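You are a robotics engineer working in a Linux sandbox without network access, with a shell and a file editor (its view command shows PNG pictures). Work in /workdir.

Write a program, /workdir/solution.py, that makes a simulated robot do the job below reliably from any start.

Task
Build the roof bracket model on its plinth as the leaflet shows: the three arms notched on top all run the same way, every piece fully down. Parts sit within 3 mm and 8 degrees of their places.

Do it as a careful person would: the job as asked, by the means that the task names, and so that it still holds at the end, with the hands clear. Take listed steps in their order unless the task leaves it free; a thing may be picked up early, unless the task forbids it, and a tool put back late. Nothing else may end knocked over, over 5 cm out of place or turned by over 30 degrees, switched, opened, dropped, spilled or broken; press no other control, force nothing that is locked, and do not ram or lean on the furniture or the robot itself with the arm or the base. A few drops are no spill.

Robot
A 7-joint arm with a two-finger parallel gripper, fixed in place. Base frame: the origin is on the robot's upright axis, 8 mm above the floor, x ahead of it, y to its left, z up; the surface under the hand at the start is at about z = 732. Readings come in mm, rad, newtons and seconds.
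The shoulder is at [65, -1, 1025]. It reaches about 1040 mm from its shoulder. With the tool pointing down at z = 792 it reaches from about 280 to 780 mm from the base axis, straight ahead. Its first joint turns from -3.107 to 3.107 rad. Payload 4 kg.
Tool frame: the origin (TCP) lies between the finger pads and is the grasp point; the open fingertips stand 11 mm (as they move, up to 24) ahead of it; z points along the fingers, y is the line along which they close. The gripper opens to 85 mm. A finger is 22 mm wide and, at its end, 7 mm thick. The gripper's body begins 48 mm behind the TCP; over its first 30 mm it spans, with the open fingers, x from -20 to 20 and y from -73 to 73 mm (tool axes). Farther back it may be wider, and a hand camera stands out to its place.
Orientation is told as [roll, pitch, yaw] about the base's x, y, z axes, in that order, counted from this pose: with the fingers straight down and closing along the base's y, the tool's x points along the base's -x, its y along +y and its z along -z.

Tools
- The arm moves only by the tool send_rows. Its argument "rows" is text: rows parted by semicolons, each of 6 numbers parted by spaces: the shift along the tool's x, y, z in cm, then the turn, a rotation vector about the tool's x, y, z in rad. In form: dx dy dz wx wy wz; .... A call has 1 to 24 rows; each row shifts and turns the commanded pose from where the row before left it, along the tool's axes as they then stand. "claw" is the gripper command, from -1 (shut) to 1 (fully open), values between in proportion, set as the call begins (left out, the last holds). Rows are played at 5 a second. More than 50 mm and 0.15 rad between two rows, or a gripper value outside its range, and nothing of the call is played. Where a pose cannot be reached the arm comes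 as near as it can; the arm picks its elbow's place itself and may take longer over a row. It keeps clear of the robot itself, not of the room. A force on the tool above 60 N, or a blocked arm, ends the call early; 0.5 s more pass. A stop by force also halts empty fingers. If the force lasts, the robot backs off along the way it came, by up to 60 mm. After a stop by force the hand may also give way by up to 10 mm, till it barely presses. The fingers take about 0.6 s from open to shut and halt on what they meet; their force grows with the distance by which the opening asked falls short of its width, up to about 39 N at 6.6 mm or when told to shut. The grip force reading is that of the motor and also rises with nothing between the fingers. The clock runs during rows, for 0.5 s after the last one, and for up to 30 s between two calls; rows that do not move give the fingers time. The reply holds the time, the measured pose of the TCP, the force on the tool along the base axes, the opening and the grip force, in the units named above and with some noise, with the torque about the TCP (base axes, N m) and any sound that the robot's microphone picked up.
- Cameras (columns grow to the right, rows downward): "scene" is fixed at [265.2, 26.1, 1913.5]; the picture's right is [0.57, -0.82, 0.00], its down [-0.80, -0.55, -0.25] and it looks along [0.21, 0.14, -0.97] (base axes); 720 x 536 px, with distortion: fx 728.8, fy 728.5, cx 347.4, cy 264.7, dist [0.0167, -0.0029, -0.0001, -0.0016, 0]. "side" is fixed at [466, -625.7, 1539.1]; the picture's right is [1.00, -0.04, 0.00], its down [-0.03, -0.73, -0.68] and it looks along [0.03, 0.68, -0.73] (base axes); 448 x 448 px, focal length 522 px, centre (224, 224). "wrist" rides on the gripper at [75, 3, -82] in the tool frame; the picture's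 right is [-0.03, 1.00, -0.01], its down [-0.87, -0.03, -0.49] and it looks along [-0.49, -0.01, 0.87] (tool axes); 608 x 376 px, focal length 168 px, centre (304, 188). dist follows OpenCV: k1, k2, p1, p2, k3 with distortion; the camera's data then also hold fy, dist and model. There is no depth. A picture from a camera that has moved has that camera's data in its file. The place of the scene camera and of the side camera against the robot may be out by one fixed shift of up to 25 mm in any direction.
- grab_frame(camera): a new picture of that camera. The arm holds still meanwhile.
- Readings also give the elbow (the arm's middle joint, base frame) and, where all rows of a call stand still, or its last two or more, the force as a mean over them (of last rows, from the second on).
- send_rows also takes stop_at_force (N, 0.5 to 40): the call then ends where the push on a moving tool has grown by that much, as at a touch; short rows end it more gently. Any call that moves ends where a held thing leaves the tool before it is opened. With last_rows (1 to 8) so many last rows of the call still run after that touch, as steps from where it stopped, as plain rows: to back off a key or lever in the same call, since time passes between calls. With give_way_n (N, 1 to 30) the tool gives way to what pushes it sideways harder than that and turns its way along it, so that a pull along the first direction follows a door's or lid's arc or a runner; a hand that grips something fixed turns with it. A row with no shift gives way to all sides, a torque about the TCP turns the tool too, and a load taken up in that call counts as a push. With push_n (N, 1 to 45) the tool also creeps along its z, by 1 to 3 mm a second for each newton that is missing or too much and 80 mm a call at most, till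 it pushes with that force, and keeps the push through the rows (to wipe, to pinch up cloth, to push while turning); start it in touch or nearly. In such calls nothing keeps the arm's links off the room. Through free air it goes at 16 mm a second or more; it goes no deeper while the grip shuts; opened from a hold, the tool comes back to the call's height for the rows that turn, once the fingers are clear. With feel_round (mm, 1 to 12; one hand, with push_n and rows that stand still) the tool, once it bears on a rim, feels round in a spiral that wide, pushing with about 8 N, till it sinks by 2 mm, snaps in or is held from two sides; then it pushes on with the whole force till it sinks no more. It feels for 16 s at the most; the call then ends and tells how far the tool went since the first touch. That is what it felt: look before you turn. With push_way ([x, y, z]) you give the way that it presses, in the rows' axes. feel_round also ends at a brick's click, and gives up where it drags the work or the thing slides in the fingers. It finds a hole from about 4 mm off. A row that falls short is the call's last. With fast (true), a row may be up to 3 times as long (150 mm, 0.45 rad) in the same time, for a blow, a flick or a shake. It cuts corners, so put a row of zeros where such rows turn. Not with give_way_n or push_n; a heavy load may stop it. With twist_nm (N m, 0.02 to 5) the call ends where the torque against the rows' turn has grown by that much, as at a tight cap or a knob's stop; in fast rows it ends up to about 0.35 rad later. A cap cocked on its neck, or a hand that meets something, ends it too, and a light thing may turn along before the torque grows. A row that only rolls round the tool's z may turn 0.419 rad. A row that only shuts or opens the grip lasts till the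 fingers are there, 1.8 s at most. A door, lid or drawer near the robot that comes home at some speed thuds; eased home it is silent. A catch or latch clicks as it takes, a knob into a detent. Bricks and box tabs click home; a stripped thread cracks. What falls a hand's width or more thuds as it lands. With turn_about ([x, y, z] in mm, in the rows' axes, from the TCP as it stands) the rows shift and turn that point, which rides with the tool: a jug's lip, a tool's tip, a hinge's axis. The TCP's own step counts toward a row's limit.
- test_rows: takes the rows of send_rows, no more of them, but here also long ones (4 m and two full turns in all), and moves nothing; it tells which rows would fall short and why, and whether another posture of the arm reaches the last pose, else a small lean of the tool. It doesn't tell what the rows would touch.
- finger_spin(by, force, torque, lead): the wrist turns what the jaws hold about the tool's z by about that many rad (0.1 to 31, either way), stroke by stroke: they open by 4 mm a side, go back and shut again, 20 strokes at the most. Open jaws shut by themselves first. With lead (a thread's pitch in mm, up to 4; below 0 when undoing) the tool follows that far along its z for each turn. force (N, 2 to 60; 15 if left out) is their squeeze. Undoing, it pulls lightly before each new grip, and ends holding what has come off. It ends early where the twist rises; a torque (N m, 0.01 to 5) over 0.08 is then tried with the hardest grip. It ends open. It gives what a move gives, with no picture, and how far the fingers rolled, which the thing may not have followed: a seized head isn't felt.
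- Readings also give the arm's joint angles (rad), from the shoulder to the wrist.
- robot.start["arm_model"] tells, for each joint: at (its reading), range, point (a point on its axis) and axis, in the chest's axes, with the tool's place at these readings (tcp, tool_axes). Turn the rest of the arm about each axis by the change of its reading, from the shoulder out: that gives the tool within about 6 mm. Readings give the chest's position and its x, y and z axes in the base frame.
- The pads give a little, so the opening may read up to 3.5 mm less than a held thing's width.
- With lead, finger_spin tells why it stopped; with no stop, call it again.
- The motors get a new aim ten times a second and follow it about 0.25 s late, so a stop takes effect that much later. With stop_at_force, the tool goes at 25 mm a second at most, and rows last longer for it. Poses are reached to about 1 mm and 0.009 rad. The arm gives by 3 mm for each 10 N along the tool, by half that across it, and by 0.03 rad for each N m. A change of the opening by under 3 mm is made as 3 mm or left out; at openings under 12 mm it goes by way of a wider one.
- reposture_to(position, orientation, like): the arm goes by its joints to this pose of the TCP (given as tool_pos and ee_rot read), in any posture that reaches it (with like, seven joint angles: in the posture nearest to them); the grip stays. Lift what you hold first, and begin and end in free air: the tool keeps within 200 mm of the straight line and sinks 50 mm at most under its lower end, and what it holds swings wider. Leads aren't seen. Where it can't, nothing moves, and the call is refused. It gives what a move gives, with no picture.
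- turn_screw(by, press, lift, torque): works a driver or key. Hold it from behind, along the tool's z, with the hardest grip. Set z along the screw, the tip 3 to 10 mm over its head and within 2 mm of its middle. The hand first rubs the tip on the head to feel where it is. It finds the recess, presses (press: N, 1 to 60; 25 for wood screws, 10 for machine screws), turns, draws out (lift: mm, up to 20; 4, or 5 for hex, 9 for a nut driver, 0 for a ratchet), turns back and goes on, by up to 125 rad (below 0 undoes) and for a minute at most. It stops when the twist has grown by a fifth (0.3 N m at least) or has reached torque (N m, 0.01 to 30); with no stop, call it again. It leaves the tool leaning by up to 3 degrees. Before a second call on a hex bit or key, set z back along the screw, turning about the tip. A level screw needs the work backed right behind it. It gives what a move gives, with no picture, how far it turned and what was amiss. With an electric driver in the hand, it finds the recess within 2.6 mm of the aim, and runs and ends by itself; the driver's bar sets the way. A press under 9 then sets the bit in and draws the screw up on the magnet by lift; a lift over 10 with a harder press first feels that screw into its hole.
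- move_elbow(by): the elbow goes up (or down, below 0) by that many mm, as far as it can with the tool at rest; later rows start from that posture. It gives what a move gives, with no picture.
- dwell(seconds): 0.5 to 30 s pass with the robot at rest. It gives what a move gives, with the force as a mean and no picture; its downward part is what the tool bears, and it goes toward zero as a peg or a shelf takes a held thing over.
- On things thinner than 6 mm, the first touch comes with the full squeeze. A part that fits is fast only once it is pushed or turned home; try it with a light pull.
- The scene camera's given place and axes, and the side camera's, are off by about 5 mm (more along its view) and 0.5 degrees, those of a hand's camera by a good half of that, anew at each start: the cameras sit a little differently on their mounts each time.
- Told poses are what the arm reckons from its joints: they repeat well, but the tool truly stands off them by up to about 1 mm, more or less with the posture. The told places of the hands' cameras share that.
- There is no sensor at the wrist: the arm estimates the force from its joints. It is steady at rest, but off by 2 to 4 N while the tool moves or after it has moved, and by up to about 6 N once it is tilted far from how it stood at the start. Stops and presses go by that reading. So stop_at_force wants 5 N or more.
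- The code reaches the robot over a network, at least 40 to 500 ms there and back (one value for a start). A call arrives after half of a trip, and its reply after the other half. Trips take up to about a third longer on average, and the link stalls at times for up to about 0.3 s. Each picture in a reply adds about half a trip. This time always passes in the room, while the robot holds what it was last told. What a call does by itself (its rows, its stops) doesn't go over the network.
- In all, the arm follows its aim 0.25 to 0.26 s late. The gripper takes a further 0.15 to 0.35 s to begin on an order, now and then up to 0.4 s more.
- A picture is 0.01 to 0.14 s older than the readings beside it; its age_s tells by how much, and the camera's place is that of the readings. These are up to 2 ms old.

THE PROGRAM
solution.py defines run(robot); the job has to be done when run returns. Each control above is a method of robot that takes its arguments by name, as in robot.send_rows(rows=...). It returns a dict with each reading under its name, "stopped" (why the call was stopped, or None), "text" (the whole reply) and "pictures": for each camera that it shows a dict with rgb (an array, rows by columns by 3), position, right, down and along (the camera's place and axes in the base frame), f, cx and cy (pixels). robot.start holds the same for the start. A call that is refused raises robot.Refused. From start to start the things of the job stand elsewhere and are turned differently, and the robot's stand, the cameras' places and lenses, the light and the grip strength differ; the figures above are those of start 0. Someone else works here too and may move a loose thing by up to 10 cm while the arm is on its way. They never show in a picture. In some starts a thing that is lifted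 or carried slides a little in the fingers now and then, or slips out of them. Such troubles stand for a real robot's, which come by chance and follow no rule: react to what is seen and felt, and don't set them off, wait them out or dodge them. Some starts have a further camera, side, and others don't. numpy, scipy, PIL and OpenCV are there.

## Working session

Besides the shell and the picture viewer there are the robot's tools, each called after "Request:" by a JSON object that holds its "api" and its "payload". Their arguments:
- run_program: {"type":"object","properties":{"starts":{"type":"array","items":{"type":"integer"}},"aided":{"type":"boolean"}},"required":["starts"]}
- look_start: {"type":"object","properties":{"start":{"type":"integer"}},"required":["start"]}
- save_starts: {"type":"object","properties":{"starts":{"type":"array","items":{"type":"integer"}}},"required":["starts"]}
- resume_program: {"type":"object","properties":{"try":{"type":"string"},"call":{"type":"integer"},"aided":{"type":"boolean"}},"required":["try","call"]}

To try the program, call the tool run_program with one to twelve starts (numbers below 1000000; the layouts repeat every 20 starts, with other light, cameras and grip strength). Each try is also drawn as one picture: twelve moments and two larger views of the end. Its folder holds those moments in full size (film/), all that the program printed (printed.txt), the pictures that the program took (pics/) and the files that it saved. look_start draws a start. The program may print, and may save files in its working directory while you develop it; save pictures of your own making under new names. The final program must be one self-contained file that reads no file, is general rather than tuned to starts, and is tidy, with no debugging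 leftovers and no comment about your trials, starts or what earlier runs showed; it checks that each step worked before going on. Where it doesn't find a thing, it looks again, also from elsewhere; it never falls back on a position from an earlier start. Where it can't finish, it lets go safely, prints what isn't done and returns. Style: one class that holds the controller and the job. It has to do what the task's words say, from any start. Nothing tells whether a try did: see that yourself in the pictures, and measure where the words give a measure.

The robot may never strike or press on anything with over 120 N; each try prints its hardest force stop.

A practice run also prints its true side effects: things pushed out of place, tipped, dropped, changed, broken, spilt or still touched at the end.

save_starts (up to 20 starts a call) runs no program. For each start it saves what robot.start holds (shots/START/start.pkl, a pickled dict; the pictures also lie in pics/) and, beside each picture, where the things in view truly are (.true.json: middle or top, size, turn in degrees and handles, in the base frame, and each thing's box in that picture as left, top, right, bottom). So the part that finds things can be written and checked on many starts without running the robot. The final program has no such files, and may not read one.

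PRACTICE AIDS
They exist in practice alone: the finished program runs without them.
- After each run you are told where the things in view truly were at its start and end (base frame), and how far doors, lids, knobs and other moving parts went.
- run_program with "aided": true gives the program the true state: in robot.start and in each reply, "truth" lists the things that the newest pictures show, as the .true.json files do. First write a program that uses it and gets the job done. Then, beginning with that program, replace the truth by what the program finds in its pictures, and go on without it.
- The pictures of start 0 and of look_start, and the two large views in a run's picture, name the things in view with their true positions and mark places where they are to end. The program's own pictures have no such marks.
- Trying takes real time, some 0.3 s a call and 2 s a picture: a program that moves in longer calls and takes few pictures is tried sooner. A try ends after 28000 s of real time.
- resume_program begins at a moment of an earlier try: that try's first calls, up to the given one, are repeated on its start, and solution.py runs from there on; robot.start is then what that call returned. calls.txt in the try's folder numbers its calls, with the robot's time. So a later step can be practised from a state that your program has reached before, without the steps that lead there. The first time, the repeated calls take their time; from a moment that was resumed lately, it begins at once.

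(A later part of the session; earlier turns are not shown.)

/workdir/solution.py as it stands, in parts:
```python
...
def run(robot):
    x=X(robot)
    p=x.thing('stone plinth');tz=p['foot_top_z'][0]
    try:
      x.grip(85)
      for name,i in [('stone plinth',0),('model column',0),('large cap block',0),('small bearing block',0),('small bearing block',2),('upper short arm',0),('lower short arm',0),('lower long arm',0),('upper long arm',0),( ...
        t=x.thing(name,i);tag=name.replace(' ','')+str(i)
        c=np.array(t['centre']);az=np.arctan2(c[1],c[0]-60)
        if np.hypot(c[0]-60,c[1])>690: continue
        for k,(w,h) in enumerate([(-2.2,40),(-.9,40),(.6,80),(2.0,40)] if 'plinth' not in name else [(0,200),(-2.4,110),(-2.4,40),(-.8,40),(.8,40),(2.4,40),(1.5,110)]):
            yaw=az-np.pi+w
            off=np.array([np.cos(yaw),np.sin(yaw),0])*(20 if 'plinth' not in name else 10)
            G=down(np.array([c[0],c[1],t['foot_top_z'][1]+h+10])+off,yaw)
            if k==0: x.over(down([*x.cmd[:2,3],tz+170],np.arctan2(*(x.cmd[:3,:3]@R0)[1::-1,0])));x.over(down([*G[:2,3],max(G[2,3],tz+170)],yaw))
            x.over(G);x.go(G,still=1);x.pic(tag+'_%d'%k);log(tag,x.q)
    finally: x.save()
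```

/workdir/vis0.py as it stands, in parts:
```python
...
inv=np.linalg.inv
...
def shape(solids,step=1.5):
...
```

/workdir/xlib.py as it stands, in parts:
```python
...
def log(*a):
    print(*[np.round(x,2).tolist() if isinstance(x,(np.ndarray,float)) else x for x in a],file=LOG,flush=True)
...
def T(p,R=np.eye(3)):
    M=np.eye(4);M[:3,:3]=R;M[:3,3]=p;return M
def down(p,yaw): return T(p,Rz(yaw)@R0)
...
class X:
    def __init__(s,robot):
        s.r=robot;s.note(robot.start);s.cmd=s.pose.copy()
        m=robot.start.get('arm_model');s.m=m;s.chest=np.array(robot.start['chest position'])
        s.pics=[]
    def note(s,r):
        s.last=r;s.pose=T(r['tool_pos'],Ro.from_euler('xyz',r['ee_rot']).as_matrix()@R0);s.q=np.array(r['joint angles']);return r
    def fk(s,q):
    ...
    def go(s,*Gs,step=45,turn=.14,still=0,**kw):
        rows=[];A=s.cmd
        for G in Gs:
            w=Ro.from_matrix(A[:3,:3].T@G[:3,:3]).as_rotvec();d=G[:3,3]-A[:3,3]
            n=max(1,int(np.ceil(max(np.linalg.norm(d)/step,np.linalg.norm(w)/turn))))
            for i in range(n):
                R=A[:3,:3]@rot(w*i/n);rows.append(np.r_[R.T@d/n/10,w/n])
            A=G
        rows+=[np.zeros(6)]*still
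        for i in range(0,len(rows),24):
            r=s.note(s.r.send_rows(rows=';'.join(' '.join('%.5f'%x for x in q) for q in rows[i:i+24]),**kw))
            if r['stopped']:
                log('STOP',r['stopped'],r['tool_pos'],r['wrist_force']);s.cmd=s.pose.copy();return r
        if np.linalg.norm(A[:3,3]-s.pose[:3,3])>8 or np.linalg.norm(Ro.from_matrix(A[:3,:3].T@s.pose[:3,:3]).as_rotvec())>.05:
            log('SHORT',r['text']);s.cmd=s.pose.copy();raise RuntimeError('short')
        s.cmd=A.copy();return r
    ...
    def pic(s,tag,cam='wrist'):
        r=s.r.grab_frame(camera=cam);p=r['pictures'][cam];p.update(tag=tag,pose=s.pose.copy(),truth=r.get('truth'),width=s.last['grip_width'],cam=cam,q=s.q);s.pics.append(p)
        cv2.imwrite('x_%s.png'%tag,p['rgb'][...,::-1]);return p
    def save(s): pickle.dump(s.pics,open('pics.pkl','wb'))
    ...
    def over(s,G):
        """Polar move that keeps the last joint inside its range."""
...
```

View /workdir/v/a.png

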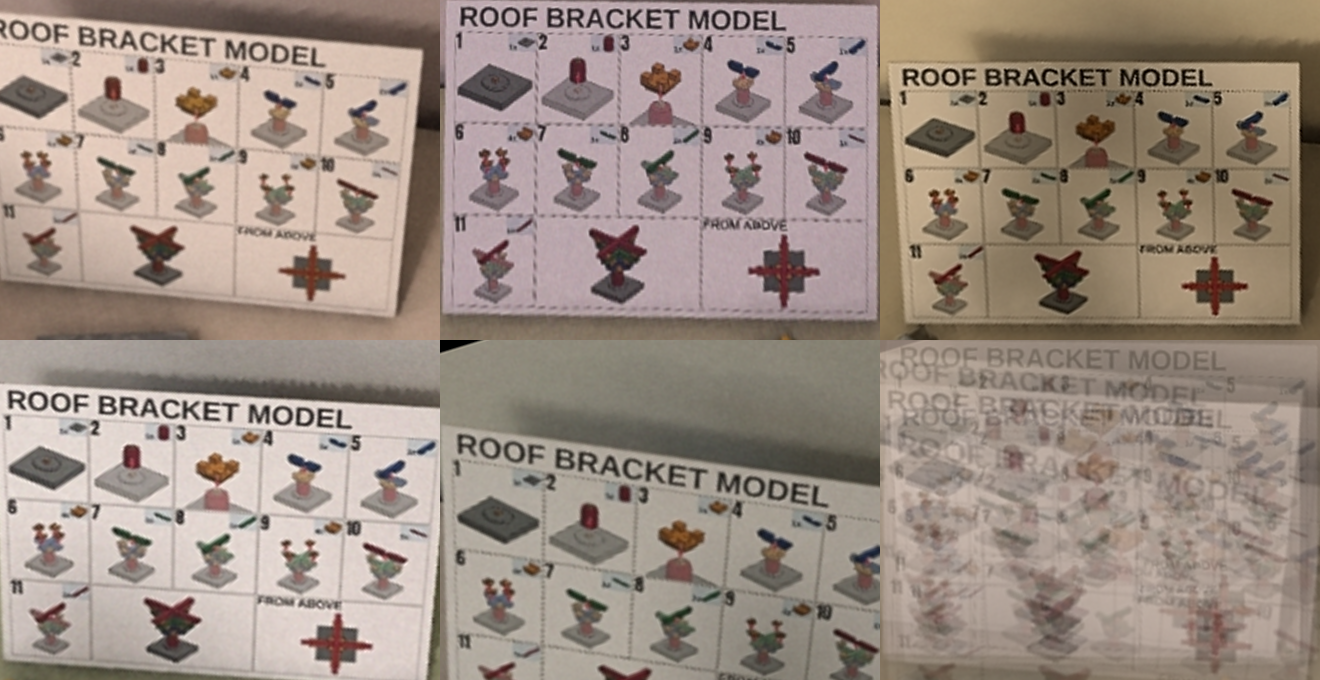

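View /workdir/v/b.png

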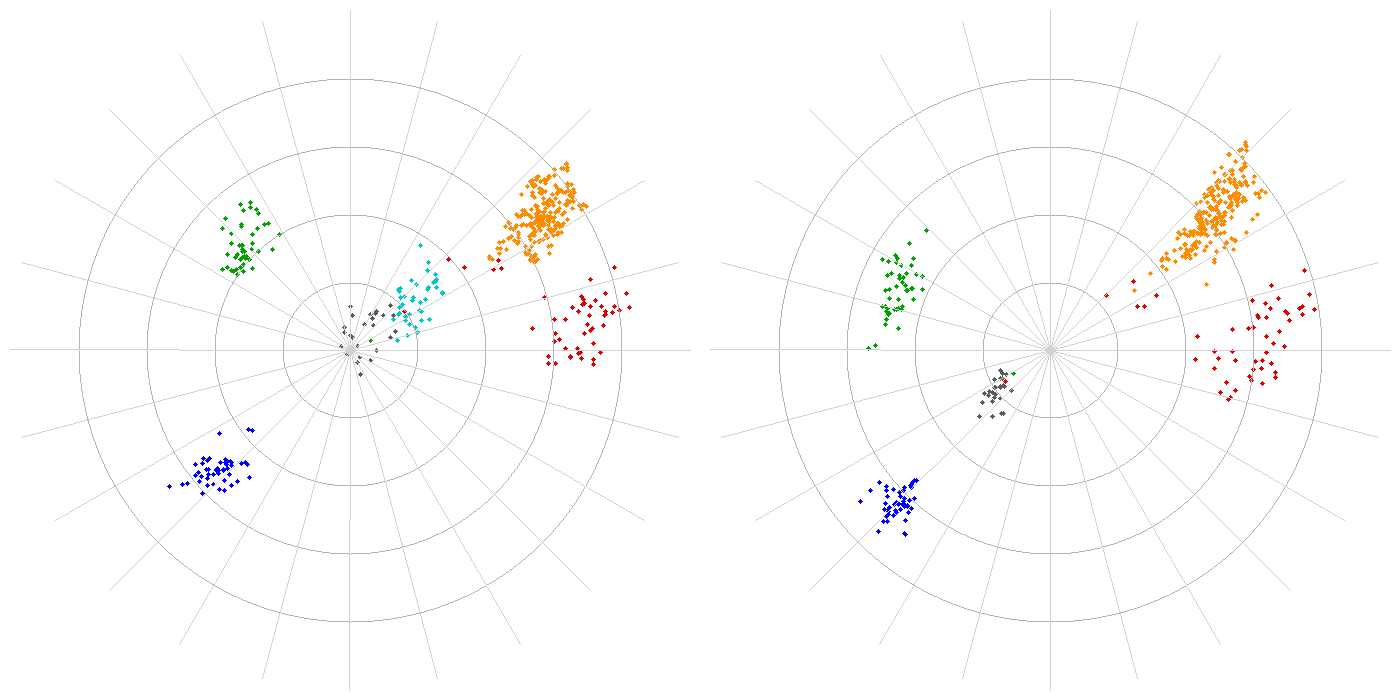

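```bash
cd /workdir; cat > p1.py <<'E'
"""Builds the roof bracket model on its plinth.

The hand camera finds every piece by fitting a model of its shape to the edges in
the pictures. Each piece is measured on the table, in the fingers and against
what it is to rest on, is lowered by touch, and is checked before the next one.
Lengths are in mm, angles in rad; a pose is a 4 x 4 matrix in the base frame.
"""
from functools import lru_cache
from itertools import product
from types import SimpleNamespace as Record

import cv2
import numpy as np
from numpy.linalg import inv, norm
from scipy.spatial import ConvexHull
from scipy.spatial.transform import Rotation

PI = np.pi
UP = np.array([0.0, 0.0, 1.0])
TABLE_GUESS = 735.0
FULL_OPEN = 85.0

# The kit at scale 1. A piece's origin is the middle of its underside; x runs along
# an arm and along a block's slot.
RED, ORANGE, GREEN, BLUE, STONE = 1, 2, 3, 4, 5
COLOUR = {"plinth": STONE, "column": RED, "cap": ORANGE, "block": ORANGE,
          "lower short": BLUE, "upper short": BLUE, "lower long": GREEN,
          "upper long": GREEN, "lower beam": RED, "upper beam": RED}
HALF_LENGTH = {"short": 62.0, "long": 94.0, "beam": 124.0}
PEG_AT = {"short": 48.0, "long": 80.0}
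SEAT = {"plinth": 32.0, "column": 55.0, "cap": 20.0, "block": 13.0,
        "short": 28.0, "long": 28.0}

# The leaflet's sheet, its lean, and its drawings as shares of its width and height.
SHEET = np.array([420.0, 297.0])
SHEET_LEAN = 0.58
DRAWINGS = [(u, v) for u in (.12, .31, .5, .69, .88) for v in (.44, .72)] + [
    (.12, .15), (.405, .15), (.79, .15)]
BLANKS = [(u, v) for u in (.215, .405, .595, .785) for v in (.4, .68)] + [
    (u, v) for u in (.26, .55, .65, .93) for v in (.08, .18)]


# ---------------------------------------------------------------- poses

def pose(shift=(0, 0, 0), turn=(0, 0, 0)):
    matrix = np.eye(4)
    matrix[:3, :3] = cv2.Rodrigues(np.array(turn, float))[0]
    matrix[:3, 3] = shift
    return matrix


def spin(angle):
    return pose(turn=(0, 0, angle))


def apply(matrix, points):
    return np.asarray(points) @ matrix[:3, :3].T + matrix[:3, 3]


def offset(start, end):
    """The shift and the turn, along the base axes, from one pose to another."""
    turn = Rotation.from_matrix(end[:3, :3] @ start[:3, :3].T).as_rotvec()
    return np.r_[end[:3, 3] - start[:3, 3], turn]


def moved(matrix, shift=(0, 0, 0), turn=(0, 0, 0)):
    """The pose shifted along the base axes and turned about its own origin."""
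    result = pose(turn=turn) @ matrix
    result[:3, 3] = matrix[:3, 3] + shift
    return result


def wrap(angle, period=2 * PI):
    return (angle + period / 2) % period - period / 2


def yaw_of(matrix):
    return np.arctan2(matrix[1, 0], matrix[0, 0])


def tilt_of(matrix):
    return np.arccos(np.clip(matrix[2, 2], -1, 1))


def heading(angle):
    return np.array([np.cos(angle), np.sin(angle), 0.0])


def apart(a, b):
    """The level distance between two poses."""
    return norm(a[:2, 3] - b[:2, 3])


# ---------------------------------------------------------------- shapes

def family(kind):
    return kind.split()[-1]


def is_bar(kind):
    return family(kind) in HALF_LENGTH


def symmetry(kind):
    """The smallest turn about its upright axis that leaves a piece looking the same."""
    return PI if kind == "block" or is_bar(kind) else PI / 2


def box(xs, ys, zs):
    return np.array(list(product(xs, ys, zs)), float)


def squares(*levels):
    return np.vstack([box((-half, half), (-half, half), [z]) for half, z in levels])


def rings(*levels, sides=32, x=0):
    return np.array([radius * heading(2 * PI * i / sides) + (x, 0, z)
                     for radius, z in levels for i in range(sides)])


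def solids_of(kind):
    """A piece as convex solids, each given by its corners."""
    if kind == "plinth":
        return [squares((70, 0), (70, 22.7)), rings((34.1, 22.7), (34.1, 31.8)),
                squares((6.9, 31.8), (6.9, 40.7), (5.5, 42.2))]
    if kind == "column":
        return [rings((22, 0), (22, 42), (21, 48), (19.5, 54.9)),
                squares((7, 54.9), (7, 63.7), (5.5, 65))]
    if kind == "cap":
        return [squares((20, 0), (22.3, 6.5)), squares((22.3, 6.5), (27, 13), (27, 19.9))] + [
            box((10.7 * a, 26.8 * a), (10.7 * b, 26.8 * b), (19.9, 31.7))
            for a, b in product((-1, 1), repeat=2)]
    if kind == "block":
        return [squares((11.5, 0), (12.7, 4.5)), squares((12.7, 4.5), (16, 8.5), (16, 13))] + [
            box((-15.7, 15.7), (10.7 * a, 15.8 * a), (13, 21.5)) for a in (-1, 1)]
    half, sides, top = HALF_LENGTH[family(kind)], (-9.85, 9.85), 27.7
    curve = [(0, 17), (2.5, 10.5), (8, 4.8), (16, 1.7), (26, 0)]
    if family(kind) == "beam":
        curve = [(0, 10), (10, 0)]
    outline = [(10.9, 0), (10.9, top), (half, top)] + [(half - x, z) for x, z in curve]
    solids = [np.array([(a * x, y, z) for x, z in outline for y in sides]) for a in (-1, 1)]
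    solids.append(box((-10.9, 10.9), sides, (0, 13.5) if "lower" in kind else (14.3, top)))
    if family(kind) in PEG_AT:
        solids += [rings((3, top), (3, 33.8), (1.7, 35), sides=12, x=a * PEG_AT[family(kind)])
                   for a in (-1, 1)]
    return solids


def faces_of(solid):
    return np.unique(ConvexHull(solid).equations.round(6), axis=0)


def edge_samples(solid):
    """Rows of point, step along the edge, and the normals of the two faces that meet there."""
    hull, rows = ConvexHull(solid), []
    for face, corner in product(range(len(hull.simplices)), range(3)):
        other = hull.neighbors[face, corner]
        first, second = hull.equations[face, :3], hull.equations[other, :3]
        if other > face and first @ second < 0.9999:
            a, b = solid[np.delete(hull.simplices[face], corner)]
            count = max(1, round(norm(b - a) / 1.5))
            step = (b - a) / count
            rows += [(a + (i + 0.5) * step, step, first, second) for i in range(count)]
    return np.array(rows)


def box_skin(low, high, spacing):
    """Points that cover the surface of a box."""
    grid = box(*(np.linspace(a, b, int((b - a) / spacing) + 2) for a, b in zip(low, high)))
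    return grid[(np.isclose(grid, low) | np.isclose(grid, high)).any(1)]


@lru_cache(maxsize=64)
def shape_of(kind, scale):
    """A piece's solids, bounds and edges, without the seams where its solids join."""
    solids = [solid * scale for solid in solids_of(kind)]
    faces = [faces_of(solid) for solid in solids]
    edges = []
    for own, solid in zip(faces, solids):
        rows = edge_samples(solid)
        out = rows[:, 2] + rows[:, 3]
        out /= norm(out, axis=1, keepdims=True)
        side = np.cross(rows[:, 1] / norm(rows[:, 1], axis=1, keepdims=True), out)
        free = np.ones(len(rows), bool)
        for angle, other in product(np.linspace(-2, 2, 6), faces):
            if other is not own:
                probe = rows[:, 0] + 0.3 * (np.cos(angle) * out + np.sin(angle) * side)
                free &= (probe @ other[:, :3].T + other[:, 3]).max(1) > 0
        edges.append(np.concatenate([rows, out[:, None]], axis=1)[free])
    corners = np.vstack(solids)
    low, high = corners.min(0), corners.max(0)
    return Record(solids=solids, faces=faces, edges=np.vstack(edges), corners=corners,
                  low=low, high=high, middle=(low + high) / 2, radius=norm(high - low) / 2,
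                  skin=box_skin(low, high, 7))


def resting_turns(kind):
    """The ways in which a piece can lie on the table, upright first."""
    if kind == "plinth":
        return [(0, 0, 0)]
    rolls = {"column": [PI / 2], "cap": [1.08, PI / 2, PI], "block": [1.08, PI / 2, PI],
             "short": [PI / 2], "long": [PI / 2], "beam": [PI / 2, PI]}[family(kind)]
    pitches = [1.08, PI / 2] if kind == "block" else []
    return [(0, 0, 0)] + [(a, 0, 0) for a in rolls] + [(0, a, 0) for a in pitches]


def resting_pose(shape, turn, yaw, spot):
    """The pose of a piece that lies so turned with its middle over a spot of the table."""
    matrix = spin(yaw) @ pose(turn=turn)
    middle, lowest = apply(matrix, shape.middle), apply(matrix, shape.corners)[:, 2].min()
    return moved(matrix, spot - np.r_[middle[:2], lowest])


def tip_ahead(width):
    """How far the fingertips stand ahead of the TCP at an opening."""
    return np.sqrt(57.15 ** 2 - (width / 2 - 4.9) ** 2) - 32.4


def hand_boxes(width, margin=0.0):
    """The hand as (low, high) corners in the tool frame; all but the fingers get the margin."""
    tip, half = tip_ahead(width), width / 2
    fingers = [((-11, half, tip - 8), (11, half + 8.5, tip)),
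               ((-11, half, tip - 40), (11, half + 15, tip - 8))]
    links = [((-20, half - 3, -78), (20, min(half + 38, 73), tip - 42))]
    body = [((-38, -66, -100), (38, 66, -50)), ((-42, -42, -350), (42, 42, -100)),
            ((-85, -52, -205), (0, 52, -150)), ((45, -27, -120), (104, 27, -68))]
    grow = np.array([[-margin], [margin]])
    side = np.concatenate([fingers, links + grow])
    return np.concatenate([side, np.sort(side * (1, -1, 1), axis=1), body + grow])


@lru_cache(maxsize=32)
def hand_faces(width):
    """The parts of the hand that can hide things from its camera."""
    return [faces_of(box(*zip(low - 1, high + 1))) for low, high in hand_boxes(width)[:7]]


def box_distance(points, low, high):
    return norm(np.maximum(np.maximum(low - points, points - high), 0), axis=1).min(initial=99)


def sheet_points(shares):
    """Points of the leaflet, from the middle of its foot; x leads away from the reader."""
    across, up = ((np.array(shares) - (0.5, 0)) * SHEET).T
    return np.c_[up * np.sin(SHEET_LEAN), -across, up * np.cos(SHEET_LEAN)]


# ---------------------------------------------------------------- pictures

def project(view, points):
    local = apply(inv(view.camera), points)
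    return view.focal * local[..., :2] / np.maximum(local[..., 2:], 5) + view.centre


def onto_level(view, pixels, height):
    """Where the rays of pixels meet a level plane."""
    flat = (np.asarray(pixels) - view.centre) / view.focal
    rays = flat @ view.camera[:3, :2].T + view.camera[:3, 2]
    eye = view.camera[:3, 3]
    return eye + rays * (height - eye[2]) / np.minimum(rays[..., 2:], -0.05)


def in_picture(view, pixels, border=3):
    return ((pixels > border) & (pixels < np.array(view.rgb.shape[1::-1]) - 1 - border)).all(-1)


def sample(image, pixels, method=cv2.INTER_LINEAR):
    """The image's values at a two-dimensional array of pixels; zero outside."""
    return cv2.remap(image, np.clip(pixels, -9, 9999).astype(np.float32), None, method)


def shadowed(solids_faces, points, eye):
    """Which points one of the convex solids hides from the eye."""
    hidden = np.zeros(len(points), bool)
    for faces in solids_faces:
        near, far = points @ faces[:, :3].T + faces[:, 3], faces[:, :3] @ eye + faces[:, 3]
        cut = near / (near - far + 1e-12)
        enter = np.where(near > 0, np.where(far < 0, cut, 2), 0).max(1)
        leave = np.where((near <= 0) & (far > 0), cut, 1).min(1)
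        hidden |= enter < leave
    return hidden


def fill(size, outlines):
    mask = np.zeros(size, np.uint8)
    for outline in outlines:
        corners = np.round(np.clip(outline, -5000, 5000) * 8).astype(np.int32)
        cv2.fillConvexPoly(mask, cv2.convexHull(corners), 1, shift=3)
    return mask


def silhouette(view, solids, where, grow=0):
    mask = fill(view.rgb.shape[:2], [project(view, apply(where, solid)) for solid in solids])
    return cv2.dilate(mask, np.ones((2 * grow + 1,) * 2, np.uint8)) > 0


def hand_mask(view):
    rows, columns = view.rgb.shape[:2]
    grid = np.stack(np.meshgrid(np.arange(1.5, columns, 4), np.arange(1.5, rows, 4)), -1)
    flat = (grid.reshape(-1, 2) - view.centre) / view.focal
    mount = inv(view.tool) @ view.camera
    far = apply(mount, 300 * np.c_[flat, np.ones(len(flat))])
    mask = shadowed(hand_faces(round(view.width)), far, mount[:3, 3]).reshape(grid.shape[:2])
    return cv2.resize(mask.astype(np.float32), (columns, rows)) > 0.3


def colour_labels(view, table_colour):
    """Each pixel's kit colour or 0, judged against the table so that a cast drops out."""
    image = cv2.GaussianBlur(view.rgb.astype(np.float32), (0, 0), 0.8) / table_colour
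    red, green, blue = np.moveaxis(image, 2, 0)
    bright = image.max(2)
    warm, yellow = red - (green + blue) / 2, 0.866 * (green - blue)
    hue, strength = np.degrees(np.arctan2(yellow, warm)), np.hypot(warm, yellow) / (bright + 0.05)
    bluish = (hue > -165) & (hue < -85)
    return np.select([(strength > 0.25) & (hue > -65) & (hue < 22),
                      (strength > 0.22) & (hue >= 22) & (hue < 70),
                      (strength > 0.22) & ((hue > 110) | (hue < -165)),
                      (strength > 0.36) & bluish,
                      (strength > 0.06) & bluish & (bright < 0.95)],
                     [RED, ORANGE, GREEN, BLUE, STONE])


def match_outline(view, evidence, shape, guesses, reach):
    """Slides each guessed pose over the table to where it covers the most evidence."""
    cell, eye = max(1.0, shape.radius / 45), view.camera[:3, 3]
    middle = apply(guesses[0], shape.middle)
    half, slack = int(1.5 * shape.radius / cell), int(reach / cell)
    steps = np.arange(-half - slack, half + slack + 1) * cell
    level = middle + np.stack(np.meshgrid(steps, steps, [0]), -1)[:, :, 0]
    ground = sample(evidence, project(view, level))
    results = []
    for guess in guesses:
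        rays = [apply(guess, solid) - eye for solid in shape.solids]
        flat = [eye + ray * (middle[2] - eye[2]) / ray[:, 2:] - middle for ray in rays]
        template = fill((2 * half + 1,) * 2, [points[:, :2] / cell + half for points in flat])
        scores = cv2.matchTemplate(ground, template.astype(np.float32), cv2.TM_CCORR)
        _, score, _, spot = cv2.minMaxLoc(scores)
        shift = np.r_[(np.array(spot) - slack) * cell, 0]
        results.append((score * (cell / (eye[2] - middle[2])) ** 2, moved(guess, shift)))
    return results


def find_edges(view, shape, where, blockers, reach):
    """Pairs the visible edges of a piece with the picture's edges within reach (pixels).

    Gives the points, their misses in pixels, the slopes of those misses per mm of
    shift, a weight for each and how well the picture bears each out (0 to 1).
    """
    eye = view.camera[:3, 3]
    points, steps, first, second, out = shape.edges.transpose(1, 0, 2)
    sight = apply(inv(where), eye) - points
    facing = ((sight * first).sum(1) > 0).astype(int) + ((sight * second).sum(1) > 0)
    keep = np.flatnonzero((facing == 1) | ((facing == 2) & ((first * second).sum(1) < 0.6)))
    keep = keep[in_picture(view, project(view, apply(where, points[keep])), reach + 3)]
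    hand = (hand_faces(round(view.width)), view.tool)
    for faces, place in [(shape.faces, where), hand] + blockers:
        back = inv(place)
        lifted = apply(back @ where, points[keep] + 0.1 * out[keep])
        keep = keep[~shadowed(faces, lifted, apply(back, eye))]
    if len(keep) < 8:
        return None
    spots = apply(where, points[keep])
    pixels = project(view, spots)
    along = project(view, apply(where, points[keep] + steps[keep])) - pixels
    length = norm(along, axis=1) + 1e-9
    along /= length[:, None]
    across = along[:, ::-1] * (1, -1)

    taps = np.arange(-reach - 1, reach + 1.1, 0.5)
    lines = pixels[:, None] + taps[:, None] * across[:, None]
    profile = sum(sample(view.contrast, lines + side * along[:, None], cv2.INTER_CUBIC)
                  for side in (-0.8, 0, 0.8)) / 3
    change = norm(profile[:, 2:] - profile[:, :-2], axis=2)
    before, here, after, taps = change[:, :-2], change[:, 1:-1], change[:, 2:], taps[2:-2]
    peaks = here * ((here >= before) & (here > after))
    best = np.arange(len(keep)), (peaks * np.exp(-(taps / reach) ** 2)).argmax(1)
    fine = (before - after)[best] / np.minimum((before - 2 * here + after)[best], -1e-6)
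    miss = taps[best[1]] + 0.25 * np.clip(fine, -1, 1)
    clear = np.clip(peaks[best] / 6, 0, 1) ** 2

    local = apply(inv(view.camera), spots)
    slopes = np.c_[across, -(across * local[:, :2]).sum(1) / local[:, 2]]
    slopes = (slopes * view.focal / local[:, 2:]) @ view.camera[:3, :3].T
    share = np.minimum(length / 2, 1) * np.where(facing[keep] == 1, 1, 0.4)
    return Record(spots=spots, miss=miss, slopes=slopes, weight=share * clear, share=share,
                  support=clear * np.exp(-(miss / 0.9) ** 2))


def robust_step(slopes, miss, weight, spread, drift, reach):
    """A least-squares step that ignores outliers and holds drift to about spread."""
    slopes, step = slopes * spread, np.zeros(len(spread))
    for _ in range(6):
        trust = weight / (1 + ((miss - slopes @ step) / (0.35 * reach)) ** 2) ** 2
        step = np.linalg.solve((slopes.T * trust) @ slopes + np.eye(len(spread)),
                               (slopes.T * trust) @ miss - drift / spread)
    return step * spread


def fit_pose(sights, shape, guess, spread, reaches=(4, 3, 2, 1.5, 1.5), axes=np.eye(3)):
    """Refines a pose on (view, blockers) pairs.

    spread tells how far it may shift and turn along the given axes. The result holds
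    the share of the edges that the pictures bear out, and a score to compare guesses.
    """
    centre, frame = pose(shape.middle), np.kron(np.eye(2), axes)
    start = now = guess @ centre
    for reach in reaches:
        found = [find_edges(view, shape, now @ inv(centre), blockers, reach)
                 for view, blockers in sights]
        found = [edges for edges in found if edges]
        if not found:
            return Record(pose=guess, support=0.0, score=0.0, seen=0.0)
        edges = Record(**{name: np.concatenate([vars(each)[name] for each in found])
                          for name in vars(found[0])})
        slopes = np.c_[edges.slopes, np.cross(edges.spots - now[:3, 3], edges.slopes)]
        step = frame @ robust_step(slopes @ frame, edges.miss, edges.weight, np.array(spread),
                                   offset(start, now) @ frame, reach)
        now = moved(now, step[:3], step[3:])
    seen, borne = edges.share.sum(), edges.share @ edges.support
    return Record(pose=now @ inv(centre), support=borne / seen, score=borne - 0.4 * seen,
                  seen=seen)
E
cat xlib.py - > solution.py <<'E'
def run(robot):
    x=X(robot);c=robot.start['pictures']['scene']
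    aim=c['position']+c['along']*(735-c['position'][2])/c['along'][2];a0=np.arctan2(aim[1],aim[0]-60)
    try:
      x.go(T([0,0,max(0,1035-x.cmd[2,3])])@x.cmd,claw=-.8)
      for k,d in enumerate((1,.5,0,-.5,-1)):
        az=a0+d+.02
        x.over(down([60+530*np.cos(az),530*np.sin(az),1035],az-np.pi+np.pi/2));x.pic('s%d'%k);log(x.q)
    finally: x.save()
E
```

```text
(no output)
```

Request:
{"api": "run_program", "payload": {"starts": [0,4,9,12,14,16], "aided": true}}

```text
start 0: the program ran to its end; ended at 14 s after 11 calls; force stops 0; side effects: none; picture: runs/009_start0/film.png
truly, at the start (base frame, mm): stone plinth middle [481.0, 167.0, 752.0], turned -66.0 degrees; model column middle [288.0, 152.0, 763.0], turned -90.0 degrees; large cap block middle [696.0, -135.0, 748.0], turned -39.0 degrees; lower short arm middle [378.0, 287.0, 749.0], turned -83.0 degrees; upper short arm middle [523.0, -52.0, 749.0], turned 49.0 degrees; small bearing block middle [185.0, 462.0, 743.0], turned 165.0 degrees; small bearing block middle [285.0, 470.0, 743.0], turned -44.0 degrees; small bearing block middle [415.0, 394.0, 743.0], turned 163.0 degrees; small bearing block middle [482.0, 454.0, 743.0], turned -100.0 degrees; lower long arm middle [253.0, 339.0, 749.0], turned -127.0 degrees; upper long arm middle [774.0, 67.0, 749.0], turned -140.0 degrees; small bearing block middle [881.0, 134.0, 743.0], turned 130.0 degrees; small bearing block middle [547.0, 65.0, 743.0], turned -18.0 degrees; small bearing block middle [674.0, 59.0, 743.0], turned -89.0 degrees; small bearing block middle [763.0, -68.0, 743.0], turned -86.0 degrees; lower roof beam middle [507.0, 673.0, 746.0], turned 113.0 degrees
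truly, at the end (base frame, mm): stone plinth middle [481.0, 167.0, 752.0], turned -66.0 degrees; model column middle [288.0, 152.0, 763.0], turned -90.0 degrees; large cap block middle [696.0, -135.0, 748.0], turned -39.0 degrees; lower short arm middle [378.0, 287.0, 749.0], turned -83.0 degrees; upper short arm middle [523.0, -52.0, 749.0], turned 49.0 degrees; small bearing block middle [185.0, 462.0, 743.0], turned 165.0 degrees; small bearing block middle [285.0, 470.0, 743.0], turned -44.0 degrees; small bearing block middle [415.0, 394.0, 743.0], turned 163.0 degrees; small bearing block middle [482.0, 454.0, 743.0], turned -100.0 degrees; lower long arm middle [253.0, 339.0, 749.0], turned -127.0 degrees; upper long arm middle [774.0, 67.0, 749.0], turned -140.0 degrees; small bearing block middle [881.0, 134.0, 743.0], turned 130.0 degrees; small bearing block middle [547.0, 65.0, 743.0], turned -18.0 degrees; small bearing block middle [674.0, 59.0, 743.0], turned -89.0 degrees; small bearing block middle [763.0, -68.0, 743.0], turned -86.0 degrees; lower roof beam middle [507.0, 673.0, 746.0], turned 113.0 degrees

start 4: the program ran to its end; ended at 12 s after 11 calls; force stops 0; side effects: none; picture: runs/009_start4/film.png
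truly, at the start (base frame, mm): stone plinth middle [419.0, 259.0, 758.0], turned -61.0 degrees; model column middle [200.0, 459.0, 769.0], turned 125.0 degrees; large cap block middle [191.0, 625.0, 754.0], turned 98.0 degrees; lower short arm middle [262.0, 302.0, 755.0], turned 37.0 degrees; upper short arm middle [311.0, 139.0, 755.0], turned 94.0 degrees; small bearing block middle [89.0, 413.0, 749.0], turned 126.0 degrees; small bearing block middle [356.0, 540.0, 749.0], turned -61.0 degrees; small bearing block middle [150.0, 325.0, 749.0], turned -86.0 degrees; small bearing block middle [460.0, 3.0, 749.0], turned 127.0 degrees; lower long arm middle [504.0, 102.0, 755.0], turned 151.0 degrees; upper long arm middle [630.0, -300.0, 755.0], turned -59.0 degrees; small bearing block middle [627.0, 174.0, 749.0], turned 121.0 degrees; small bearing block middle [652.0, 34.0, 749.0], turned 116.0 degrees; small bearing block middle [566.0, 194.0, 749.0], turned 174.0 degrees; small bearing block middle [704.0, -41.0, 749.0], turned -66.0 degrees; lower roof beam middle [317.0, 456.0, 752.0], turned -56.0 degrees
truly, at the end (base frame, mm): stone plinth middle [419.0, 259.0, 758.0], turned -61.0 degrees; model column middle [200.0, 459.0, 769.0], turned 125.0 degrees; large cap block middle [191.0, 625.0, 754.0], turned 98.0 degrees; lower short arm middle [262.0, 302.0, 755.0], turned 37.0 degrees; upper short arm middle [311.0, 139.0, 755.0], turned 94.0 degrees; small bearing block middle [89.0, 413.0, 749.0], turned 126.0 degrees; small bearing block middle [356.0, 540.0, 749.0], turned -61.0 degrees; small bearing block middle [150.0, 325.0, 749.0], turned -86.0 degrees; small bearing block middle [460.0, 3.0, 749.0], turned 127.0 degrees; lower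 long arm middle [504.0, 102.0, 755.0], turned 151.0 degrees; upper long arm middle [630.0, -300.0, 755.0], turned -59.0 degrees; small bearing block middle [627.0, 174.0, 749.0], turned 121.0 degrees; small bearing block middle [652.0, 34.0, 749.0], turned 116.0 degrees; small bearing block middle [566.0, 194.0, 749.0], turned 174.0 degrees; small bearing block middle [704.0, -41.0, 749.0], turned -66.0 degrees; lower roof beam middle [317.0, 456.0, 752.0], turned -56.0 degrees

start 9: the program ran to its end; ended at 23 s after 12 calls; force stops 0; side effects: none; picture: runs/009_start9/film.png
truly, at the start (base frame, mm): stone plinth middle [429.0, -96.0, 754.0], turned 152.0 degrees; model column middle [568.0, 12.0, 765.0], turned -116.0 degrees; large cap block middle [364.0, -540.0, 749.0], turned 55.0 degrees; lower short arm middle [644.0, -30.0, 750.0], turned 63.0 degrees; upper short arm middle [506.0, 105.0, 750.0], turned 3.0 degrees; small bearing block middle [406.0, 237.0, 744.0], turned 179.0 degrees; small bearing block middle [324.0, 70.0, 744.0], turned -29.0 degrees; small bearing block middle [474.0, 397.0, 744.0], turned 0.0 degrees; small bearing block middle [394.0, 421.0, 744.0], turned 143.0 degrees; lower long arm middle [543.0, 498.0, 750.0], turned -90.0 degrees; upper long arm middle [497.0, -259.0, 750.0], turned -11.0 degrees; small bearing block middle [388.0, -313.0, 744.0], turned -153.0 degrees; small bearing block middle [328.0, -258.0, 744.0], turned 127.0 degrees; small bearing block middle [556.0, -71.0, 744.0], turned 5.0 degrees; small bearing block middle [580.0, -155.0, 744.0], turned 21.0 degrees; lower roof beam middle [677.0, 438.0, 747.0], turned -44.0 degrees
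truly, at the end (base frame, mm): stone plinth middle [429.0, -96.0, 754.0], turned 152.0 degrees; model column middle [568.0, 12.0, 765.0], turned -116.0 degrees; large cap block middle [364.0, -540.0, 749.0], turned 55.0 degrees; lower short arm middle [644.0, -30.0, 750.0], turned 63.0 degrees; upper short arm middle [506.0, 105.0, 750.0], turned 3.0 degrees; small bearing block middle [406.0, 237.0, 744.0], turned 179.0 degrees; small bearing block middle [324.0, 70.0, 744.0], turned -29.0 degrees; small bearing block middle [474.0, 397.0, 744.0], turned 0.0 degrees; small bearing block middle [394.0, 421.0, 744.0], turned 143.0 degrees; lower long arm middle [543.0, 498.0, 750.0], turned -90.0 degrees; upper long arm middle [497.0, -259.0, 750.0], turned -11.0 degrees; small bearing block middle [388.0, -313.0, 744.0], turned -153.0 degrees; small bearing block middle [328.0, -258.0, 744.0], turned 127.0 degrees; small bearing block middle [556.0, -71.0, 744.0], turned 5.0 degrees; small bearing block middle [580.0, -155.0, 744.0], turned 21.0 degrees; lower roof beam middle [677.0, 438.0, 747.0], turned -44.0 degrees

start 12: the program ran to its end; ended at 17 s after 11 calls; force stops 0; side effects: none; picture: runs/009_start12/film.png
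truly, at the start (base frame, mm): stone plinth middle [545.0, 251.0, 769.0], turned 149.0 degrees; model column middle [348.0, 265.0, 782.0], turned 88.0 degrees; large cap block middle [457.0, -260.0, 764.0], turned -83.0 degrees; lower short arm middle [263.0, 639.0, 766.0], turned -143.0 degrees; upper short arm middle [554.0, 74.0, 766.0], turned 42.0 degrees; small bearing block middle [214.0, 524.0, 759.0], turned -153.0 degrees; small bearing block middle [380.0, 699.0, 759.0], turned -22.0 degrees; small bearing block middle [393.0, 560.0, 759.0], turned 93.0 degrees; small bearing block middle [608.0, 403.0, 759.0], turned -46.0 degrees; lower long arm middle [707.0, -282.0, 766.0], turned -110.0 degrees; upper long arm middle [375.0, 72.0, 766.0], turned -44.0 degrees; small bearing block middle [630.0, -84.0, 759.0], turned -180.0 degrees; small bearing block middle [352.0, -54.0, 759.0], turned 37.0 degrees; small bearing block middle [282.0, -54.0, 759.0], turned -76.0 degrees; small bearing block middle [351.0, -352.0, 759.0], turned 163.0 degrees; lower roof beam middle [323.0, 372.0, 762.0], turned 177.0 degrees
truly, at the end (base frame, mm): stone plinth middle [545.0, 251.0, 769.0], turned 149.0 degrees; model column middle [348.0, 265.0, 782.0], turned 88.0 degrees; large cap block middle [457.0, -260.0, 764.0], turned -83.0 degrees; lower short arm middle [263.0, 639.0, 766.0], turned -143.0 degrees; upper short arm middle [554.0, 74.0, 766.0], turned 42.0 degrees; small bearing block middle [214.0, 524.0, 759.0], turned -153.0 degrees; small bearing block middle [380.0, 699.0, 759.0], turned -22.0 degrees; small bearing block middle [393.0, 560.0, 759.0], turned 93.0 degrees; small bearing block middle [608.0, 403.0, 759.0], turned -46.0 degrees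; lower long arm middle [707.0, -282.0, 766.0], turned -110.0 degrees; upper long arm middle [375.0, 72.0, 766.0], turned -44.0 degrees; small bearing block middle [630.0, -84.0, 759.0], turned -180.0 degrees; small bearing block middle [352.0, -54.0, 759.0], turned 37.0 degrees; small bearing block middle [282.0, -54.0, 759.0], turned -76.0 degrees; small bearing block middle [351.0, -352.0, 759.0], turned 163.0 degrees; lower roof beam middle [323.0, 372.0, 762.0], turned 177.0 degrees

start 14: the program ran to its end; ended at 16 s after 11 calls; force stops 0; side effects: none; picture: runs/009_start14/film.png
truly, at the start (base frame, mm): stone plinth middle [548.0, 208.0, 765.0], turned 129.0 degrees; model column middle [272.0, 297.0, 776.0], turned 157.0 degrees; large cap block middle [869.0, 95.0, 760.0], turned -25.0 degrees; lower short arm middle [188.0, 461.0, 761.0], turned 110.0 degrees; upper short arm middle [352.0, 342.0, 761.0], turned 97.0 degrees; small bearing block middle [506.0, 657.0, 755.0], turned -114.0 degrees; small bearing block middle [340.0, 484.0, 755.0], turned -156.0 degrees; small bearing block middle [157.0, 640.0, 755.0], turned 44.0 degrees; small bearing block middle [365.0, 536.0, 755.0], turned 152.0 degrees; lower long arm middle [286.0, 668.0, 761.0], turned 156.0 degrees; upper long arm middle [498.0, 465.0, 761.0], turned 106.0 degrees; small bearing block middle [395.0, 19.0, 755.0], turned -19.0 degrees; small bearing block middle [799.0, -56.0, 755.0], turned 74.0 degrees; small bearing block middle [371.0, 95.0, 755.0], turned -71.0 degrees; small bearing block middle [629.0, -111.0, 755.0], turned -137.0 degrees; lower roof beam middle [547.0, 74.0, 758.0], turned 20.0 degrees
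truly, at the end (base frame, mm): stone plinth middle [548.0, 208.0, 765.0], turned 129.0 degrees; model column middle [272.0, 297.0, 776.0], turned 157.0 degrees; large cap block middle [869.0, 95.0, 760.0], turned -25.0 degrees; lower short arm middle [188.0, 461.0, 761.0], turned 110.0 degrees; upper short arm middle [352.0, 342.0, 761.0], turned 97.0 degrees; small bearing block middle [506.0, 657.0, 755.0], turned -114.0 degrees; small bearing block middle [340.0, 484.0, 755.0], turned -156.0 degrees; small bearing block middle [157.0, 640.0, 755.0], turned 44.0 degrees; small bearing block middle [365.0, 536.0, 755.0], turned 152.0 degrees; lower long arm middle [286.0, 668.0, 761.0], turned 156.0 degrees; upper long arm middle [498.0, 465.0, 761.0], turned 106.0 degrees; small bearing block middle [395.0, 19.0, 755.0], turned -19.0 degrees; small bearing block middle [799.0, -56.0, 755.0], turned 74.0 degrees; small bearing block middle [371.0, 95.0, 755.0], turned -71.0 degrees; small bearing block middle [629.0, -111.0, 755.0], turned -137.0 degrees; lower roof beam middle [547.0, 74.0, 758.0], turned 20.0 degrees

start 16: the program ran to its end; ended at 15 s after 11 calls; force stops 0; side effects: none; picture: runs/009_start16/film.png
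truly, at the start (base frame, mm): stone plinth middle [504.0, 264.0, 753.0], turned -145.0 degrees; model column middle [339.0, 474.0, 765.0], turned -133.0 degrees; large cap block middle [682.0, 263.0, 748.0], turned -49.0 degrees; lower short arm middle [151.0, 727.0, 749.0], turned -143.0 degrees; upper short arm middle [595.0, -129.0, 749.0], turned 136.0 degrees; small bearing block middle [545.0, 603.0, 742.0], turned 105.0 degrees; small bearing block middle [216.0, 399.0, 742.0], turned 11.0 degrees; small bearing block middle [202.0, 489.0, 742.0], turned 101.0 degrees; small bearing block middle [427.0, 636.0, 742.0], turned 59.0 degrees; lower long arm middle [765.0, 51.0, 749.0], turned -107.0 degrees; upper long arm middle [470.0, 470.0, 749.0], turned 59.0 degrees; small bearing block middle [371.0, 312.0, 742.0], turned 131.0 degrees; small bearing block middle [472.0, 120.0, 742.0], turned -88.0 degrees; small bearing block middle [755.0, 209.0, 742.0], turned -16.0 degrees; small bearing block middle [554.0, 23.0, 742.0], turned 14.0 degrees; lower roof beam middle [819.0, 269.0, 745.0], turned 137.0 degrees
truly, at the end (base frame, mm): stone plinth middle [504.0, 264.0, 753.0], turned -145.0 degrees; model column middle [339.0, 474.0, 765.0], turned -133.0 degrees; large cap block middle [682.0, 263.0, 748.0], turned -49.0 degrees; lower short arm middle [151.0, 727.0, 749.0], turned -143.0 degrees; upper short arm middle [595.0, -129.0, 749.0], turned 136.0 degrees; small bearing block middle [545.0, 603.0, 742.0], turned 105.0 degrees; small bearing block middle [216.0, 399.0, 742.0], turned 11.0 degrees; small bearing block middle [202.0, 489.0, 742.0], turned 101.0 degrees; small bearing block middle [427.0, 636.0, 742.0], turned 59.0 degrees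; lower long arm middle [765.0, 51.0, 749.0], turned -107.0 degrees; upper long arm middle [470.0, 470.0, 749.0], turned 59.0 degrees; small bearing block middle [371.0, 312.0, 742.0], turned 131.0 degrees; small bearing block middle [472.0, 120.0, 742.0], turned -88.0 degrees; small bearing block middle [755.0, 209.0, 742.0], turned -16.0 degrees; small bearing block middle [554.0, 23.0, 742.0], turned 14.0 degrees; lower roof beam middle [819.0, 269.0, 745.0], turned 137.0 degrees
```

```bash
cd /workdir; cat > p2.py <<'E'


# ---------------------------------------------------------------- the job

class Builder:
    """Holds the arm's controller, what is known of the table, and the building steps."""

    TOOL_ZERO = np.diag([-1.0, 1, -1, 1])
    TOOL_DOWN = np.diag([1.0, -1, -1, 1])
    WRIST_REACH = (258.0, 716.0)
    SURVEY_HEIGHT = 300.0
    CLOSE_RANGE = 235.0

    def __init__(self, robot):
        self.robot = robot
        start = robot.start
        model = start["arm_model"]
        joints = np.array(model["point"] + [model["tcp"]]) + start["chest position"]
        self.shoulder = np.r_[joints[0, :2], joints[1, 2]]
        self.links = norm(np.diff(joints[[1, 3, 5, 7]], axis=0), axis=1)
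        self.held = None
        self.note(start)
        self.aim = self.tool
        self.mount = None
        self.camera_fix = np.eye(4)
        self.table, self.scale, self.table_colour = TABLE_GUESS, 1.0, None
        self.plinth = self.leaflet = self.table_outline = None
        self.loose, self.places = [], []

    def shape(self, kind):
        return shape_of(kind, round(self.scale, 4))

    def middle(self, piece):
        return apply(piece.pose, self.shape(piece.kind).middle)

    def model(self):
        """The plinth and the pieces that stand on it."""
        return [piece for piece in [self.plinth] + [place.piece for place in self.places] if piece]

    # ------------------------------------------------------------ moving

    def note(self, reply):
        self.tool = pose(reply["tool_pos"], Rotation.from_euler("xyz", reply["ee_rot"]).as_rotvec())
        self.tool = self.tool @ self.TOOL_ZERO
        self.width, self.joints = reply["grip_width"], np.array(reply["joint angles"])
        self.force = np.array(reply["wrist_force"])
        if self.held and self.width < self.held.width / 3:
            kind, self.held, self.aim = self.held.kind, None, self.tool
            raise RuntimeError(f"the {kind} slipped out of the fingers")

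    def move(self, *goals, step=45.0, rest=0, **options):
        """Moves straight through the poses. False if the robot stopped on the way."""
        rows, now = [], self.aim
        for goal in goals:
            change = offset(now, goal)
            count = int(max(norm(change[:3]) / step, norm(change[3:]) / 0.14)) + 1
            for _ in range(count):
                rows.append(np.r_[change[:3] @ now[:3, :3] / 10, change[3:] @ now[:3, :3]] / count)
                now = moved(now, change[:3] / count, change[3:] / count)
        rows += [np.zeros(6)] * rest
        for first in range(0, len(rows), 24):
            text = ";".join(" ".join(f"{x:.5f}" for x in row) for row in rows[first:first + 24])
            reply = self.robot.send_rows(rows=text, **options)
            self.note(reply)
            self.aim = self.tool
            if reply["stopped"]:
                return False
            if "out of reach" in reply["text"]:
                raise RuntimeError("the arm fell short of a pose")
        self.aim = now
        return True

    def set_opening(self, width):
        self.move(self.aim, claw=float(np.clip(2 * width / FULL_OPEN - 1, -1, 1)))

    def posture(self, tool):
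        """Joint angles, elbow and wrist for a pose with the elbow up; None near a limit."""
        upper, fore, hand = self.links
        wrist = apply(tool, (0, 0, -hand))
        line = wrist - self.shoulder
        if not self.WRIST_REACH[0] - 3 < norm(line) < self.WRIST_REACH[1] + 3:
            return None
        bearing = np.arctan2(line[1], line[0])
        bend = np.arccos((line @ line - upper ** 2 - fore ** 2) / (2 * upper * fore))
        lean = np.arccos(line[2] / norm(line)) - np.arctan2(fore * np.sin(bend),
                                                            upper + fore * np.cos(bend))
        rest = pose(turn=(0, -lean - bend, 0)) @ spin(-bearing) @ tool
        twist, nod = np.arctan2(rest[1, 2], rest[0, 2]), tilt_of(rest)
        roll = wrap(PI - np.arctan2(rest[2, 1], -rest[2, 0]))
        if abs(twist) > 1.5 or not 0.12 < nod < 1.95 or abs(roll) > 2.7:
            return None
        elbow = self.shoulder + upper * (np.sin(lean) * heading(bearing) + np.cos(lean) * UP)
        return Record(joints=[bearing, lean, 0.0, bend, -twist, nod, roll], elbow=elbow,
                      wrist=wrist, strain=(roll / 2.7) ** 4 + twist ** 2 / 3)

    def to_polar(self, tool):
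        """Bearing, radius, height, roll and two leans of a pose, as seen from the shoulder."""
        line = tool[:3, 3] - self.shoulder
        bearing = np.arctan2(line[1], line[0])
        local = spin(-bearing) @ tool @ self.TOOL_DOWN
        axis = np.cross(UP, local[:3, 2])
        lean = axis * tilt_of(local) / max(norm(axis), 1e-9)
        roll = yaw_of(pose(turn=-lean) @ local)
        return np.array([bearing, norm(line[:2]), tool[2, 3], roll, lean[0], lean[1]])

    def from_polar(self, bearing, radius, height, roll, *lean):
        spot = np.r_[self.shoulder[:2], height] + radius * heading(bearing)
        return (pose(spot, bearing * UP) @ pose(turn=(*lean, 0) if lean else (0, 0, 0))
                @ spin(roll) @ self.TOOL_DOWN)

    def into_reach(self, tool):
        """The pose, drawn in or pushed out level so that the wrist can be there."""
        line = apply(tool, (0, 0, -self.links[2])) - self.shoulder
        limits = np.sqrt(np.maximum(np.square(self.WRIST_REACH) - line[2] ** 2, 240 ** 2))
        level = norm(line[:2])
        return moved(tool, np.r_[line[:2], 0] * (np.clip(level, *limits) / level - 1))

    def obstacles(self, pieces):
        """Points on the given pieces and on the leaflet."""
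        clouds = [apply(piece.pose, self.shape(piece.kind).skin) for piece in pieces]
        if self.leaflet is not None:
            shares = list(product(np.linspace(-0.03, 1.03, 36), np.linspace(0, 1.04, 26)))
            clouds.append(apply(self.leaflet, sheet_points(shares)))
        return np.vstack(clouds + [np.zeros((1, 3))])

    def surroundings(self, but=None):
        return self.obstacles([piece for piece in self.model() + self.loose if piece is not but])

    def clearance(self, tool, width, points, held=None):
        """Room between the arm and the points or the table; below 0 if it can't be there."""
        arm = self.posture(tool)
        if arm is None:
            return -1.0
        forearm = arm.elbow - arm.wrist
        high = points[points[:, 2] > arm.wrist[2] - 100] - arm.wrist
        nearest = np.clip(high @ forearm / (forearm @ forearm), 0, 1)[:, None] * forearm
        room = norm(high - nearest, axis=1).min(initial=200) - 55
        bodies = [(tool, hand_boxes(width, margin=5))]
        if held:
            shape = self.shape(held.kind)
            bodies.append((tool @ held.grip, [(shape.low, shape.high)]))
        for frame, boxes in bodies:
            local = apply(inv(frame), points)
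            local = local[(abs(local[:, 0]) < 165) & (abs(local[:, 1]) < 110)]
            for low, top in boxes:
                lowest = frame[2, 3] + np.minimum(low * frame[2, :3], top * frame[2, :3]).sum()
                room = min(room, lowest - self.table, box_distance(local, low, top))
        return room

    def route(self, start, goal, width, held, points):
        """The lowest way round the base that keeps clear of the points, or None."""
        first, last = self.to_polar(start), self.to_polar(goal)
        ends = [self.clearance(self.into_reach(end), width, points, held) for end in (start, goal)]
        enough, best, most = min(15, *[end for end in ends if end > 0]) - 1, None, 0
        for height in np.arange(min(first[2], last[2]), self.table + 400, 30):
            corners = [first, first.copy(), last.copy(), last]
            for corner in corners[1:3]:
                corner[2] = max(corner[2], height)
            way = []
            for a, b in zip(corners, corners[1:]):
                change = b - a
                length = norm(change[:3] * (max(a[1], b[1]), 1, 1))
                turn = abs(change[0] + change[3]) + norm(change[4:])
                count = int(np.ceil(max(length / 40, turn / 0.13)))
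                way += [self.into_reach(self.from_polar(*(a + change * (i + 1) / count)))
                        for i in range(count)]
            room = 99
            for tool in way[:-1]:
                room = min(room, self.clearance(tool, width, points, held))
                if room <= most:
                    break
            if room > most:
                best, most = way[:-1] + [goal], room
                if most >= enough:
                    break
        return best

    def travel(self, goal):
        way = self.route(self.aim, goal, self.width, self.held, self.surroundings())
        if way is None:
            raise RuntimeError("there is no clear way for the hand")
        if not self.move(*way, rest=1):
            raise RuntimeError("the hand was stopped on its way")
        if abs(self.joints[2]) > 0.3 and not self.held:
            self.raise_elbow()
            self.move(goal, rest=1)

    def raise_elbow(self):
        try:
            self.note(self.robot.move_elbow(by=150))
        except self.robot.Refused:
            return
        self.aim = self.tool

    # ------------------------------------------------------------ looking

    def look(self):
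        picture = self.robot.grab_frame(camera="wrist")["pictures"]["wrist"]
        axes = Rotation.from_matrix(np.c_[picture["right"], picture["down"], picture["along"]])
        told = pose(picture["position"], axes.as_rotvec())
        if self.mount is None:
            self.mount = inv(self.tool) @ told
        image = picture["rgb"].astype(np.float32)
        contrast = cv2.GaussianBlur(image - 0.6 * image.mean(2, keepdims=True), (0, 0), 0.6)
        return Record(rgb=picture["rgb"], contrast=contrast, focal=picture["f"],
                      centre=np.array([picture["cx"], picture["cy"]]) - 0.5, told=told,
                      camera=told @ self.camera_fix, tool=told @ inv(self.mount), width=self.width)

    def blockers(self, view, but=None):
        """The solids of the model and of the held piece, which may hide edges."""
        pairs = [(piece.kind, piece.pose) for piece in self.model() if piece is not but]
        if self.held and self.held is not but:
            pairs.append((self.held.kind, view.tool @ self.held.grip))
        return [(self.shape(kind).faces, where) for kind, where in pairs]

    def sweep(self, radius, side):
        """Pictures from high up along an arc over the work, taken as they are asked for."""
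        scene = self.robot.start["pictures"]["scene"]
        drop = (self.table - scene["position"][2]) / scene["along"][2]
        line = scene["position"] + drop * scene["along"] - self.shoulder
        bearings = np.arctan2(line[1], line[0]) + np.linspace(-1, 1, 5)
        if self.to_polar(self.aim)[0] > bearings[2]:
            bearings = bearings[::-1]
        height = self.table + self.SURVEY_HEIGHT
        if self.plinth is None:
            self.move(moved(self.aim, max(0, height - self.aim[2, 3]) * UP))
        self.set_opening(14)
        for bearing in bearings:
            self.travel(self.from_polar(bearing, radius, height, side * PI / 2))
            yield self.look()

    def measure_table_colour(self, view):
        steps = np.linspace(-150, 150, 30)
        below = np.stack(np.meshgrid(steps, steps, [0]), -1)[:, :, 0]
        pixels = sample(view.rgb, project(view, below + np.r_[view.tool[:2, 3], self.table]))
        pixels = pixels.reshape(-1, 3).astype(np.float32)
        order = np.argsort(pixels.sum(1))
        self.table_colour = np.median(pixels[order[len(order) // 2:]], axis=0)

    def patches(self, view, mask, least, most):
        """The middles of a mask's patches that lie near the table and have such an area."""
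        count, labels, stats, _ = cv2.connectedComponentsWithStats(mask.astype(np.uint8))
        eye, found = view.camera[:3, 3], []
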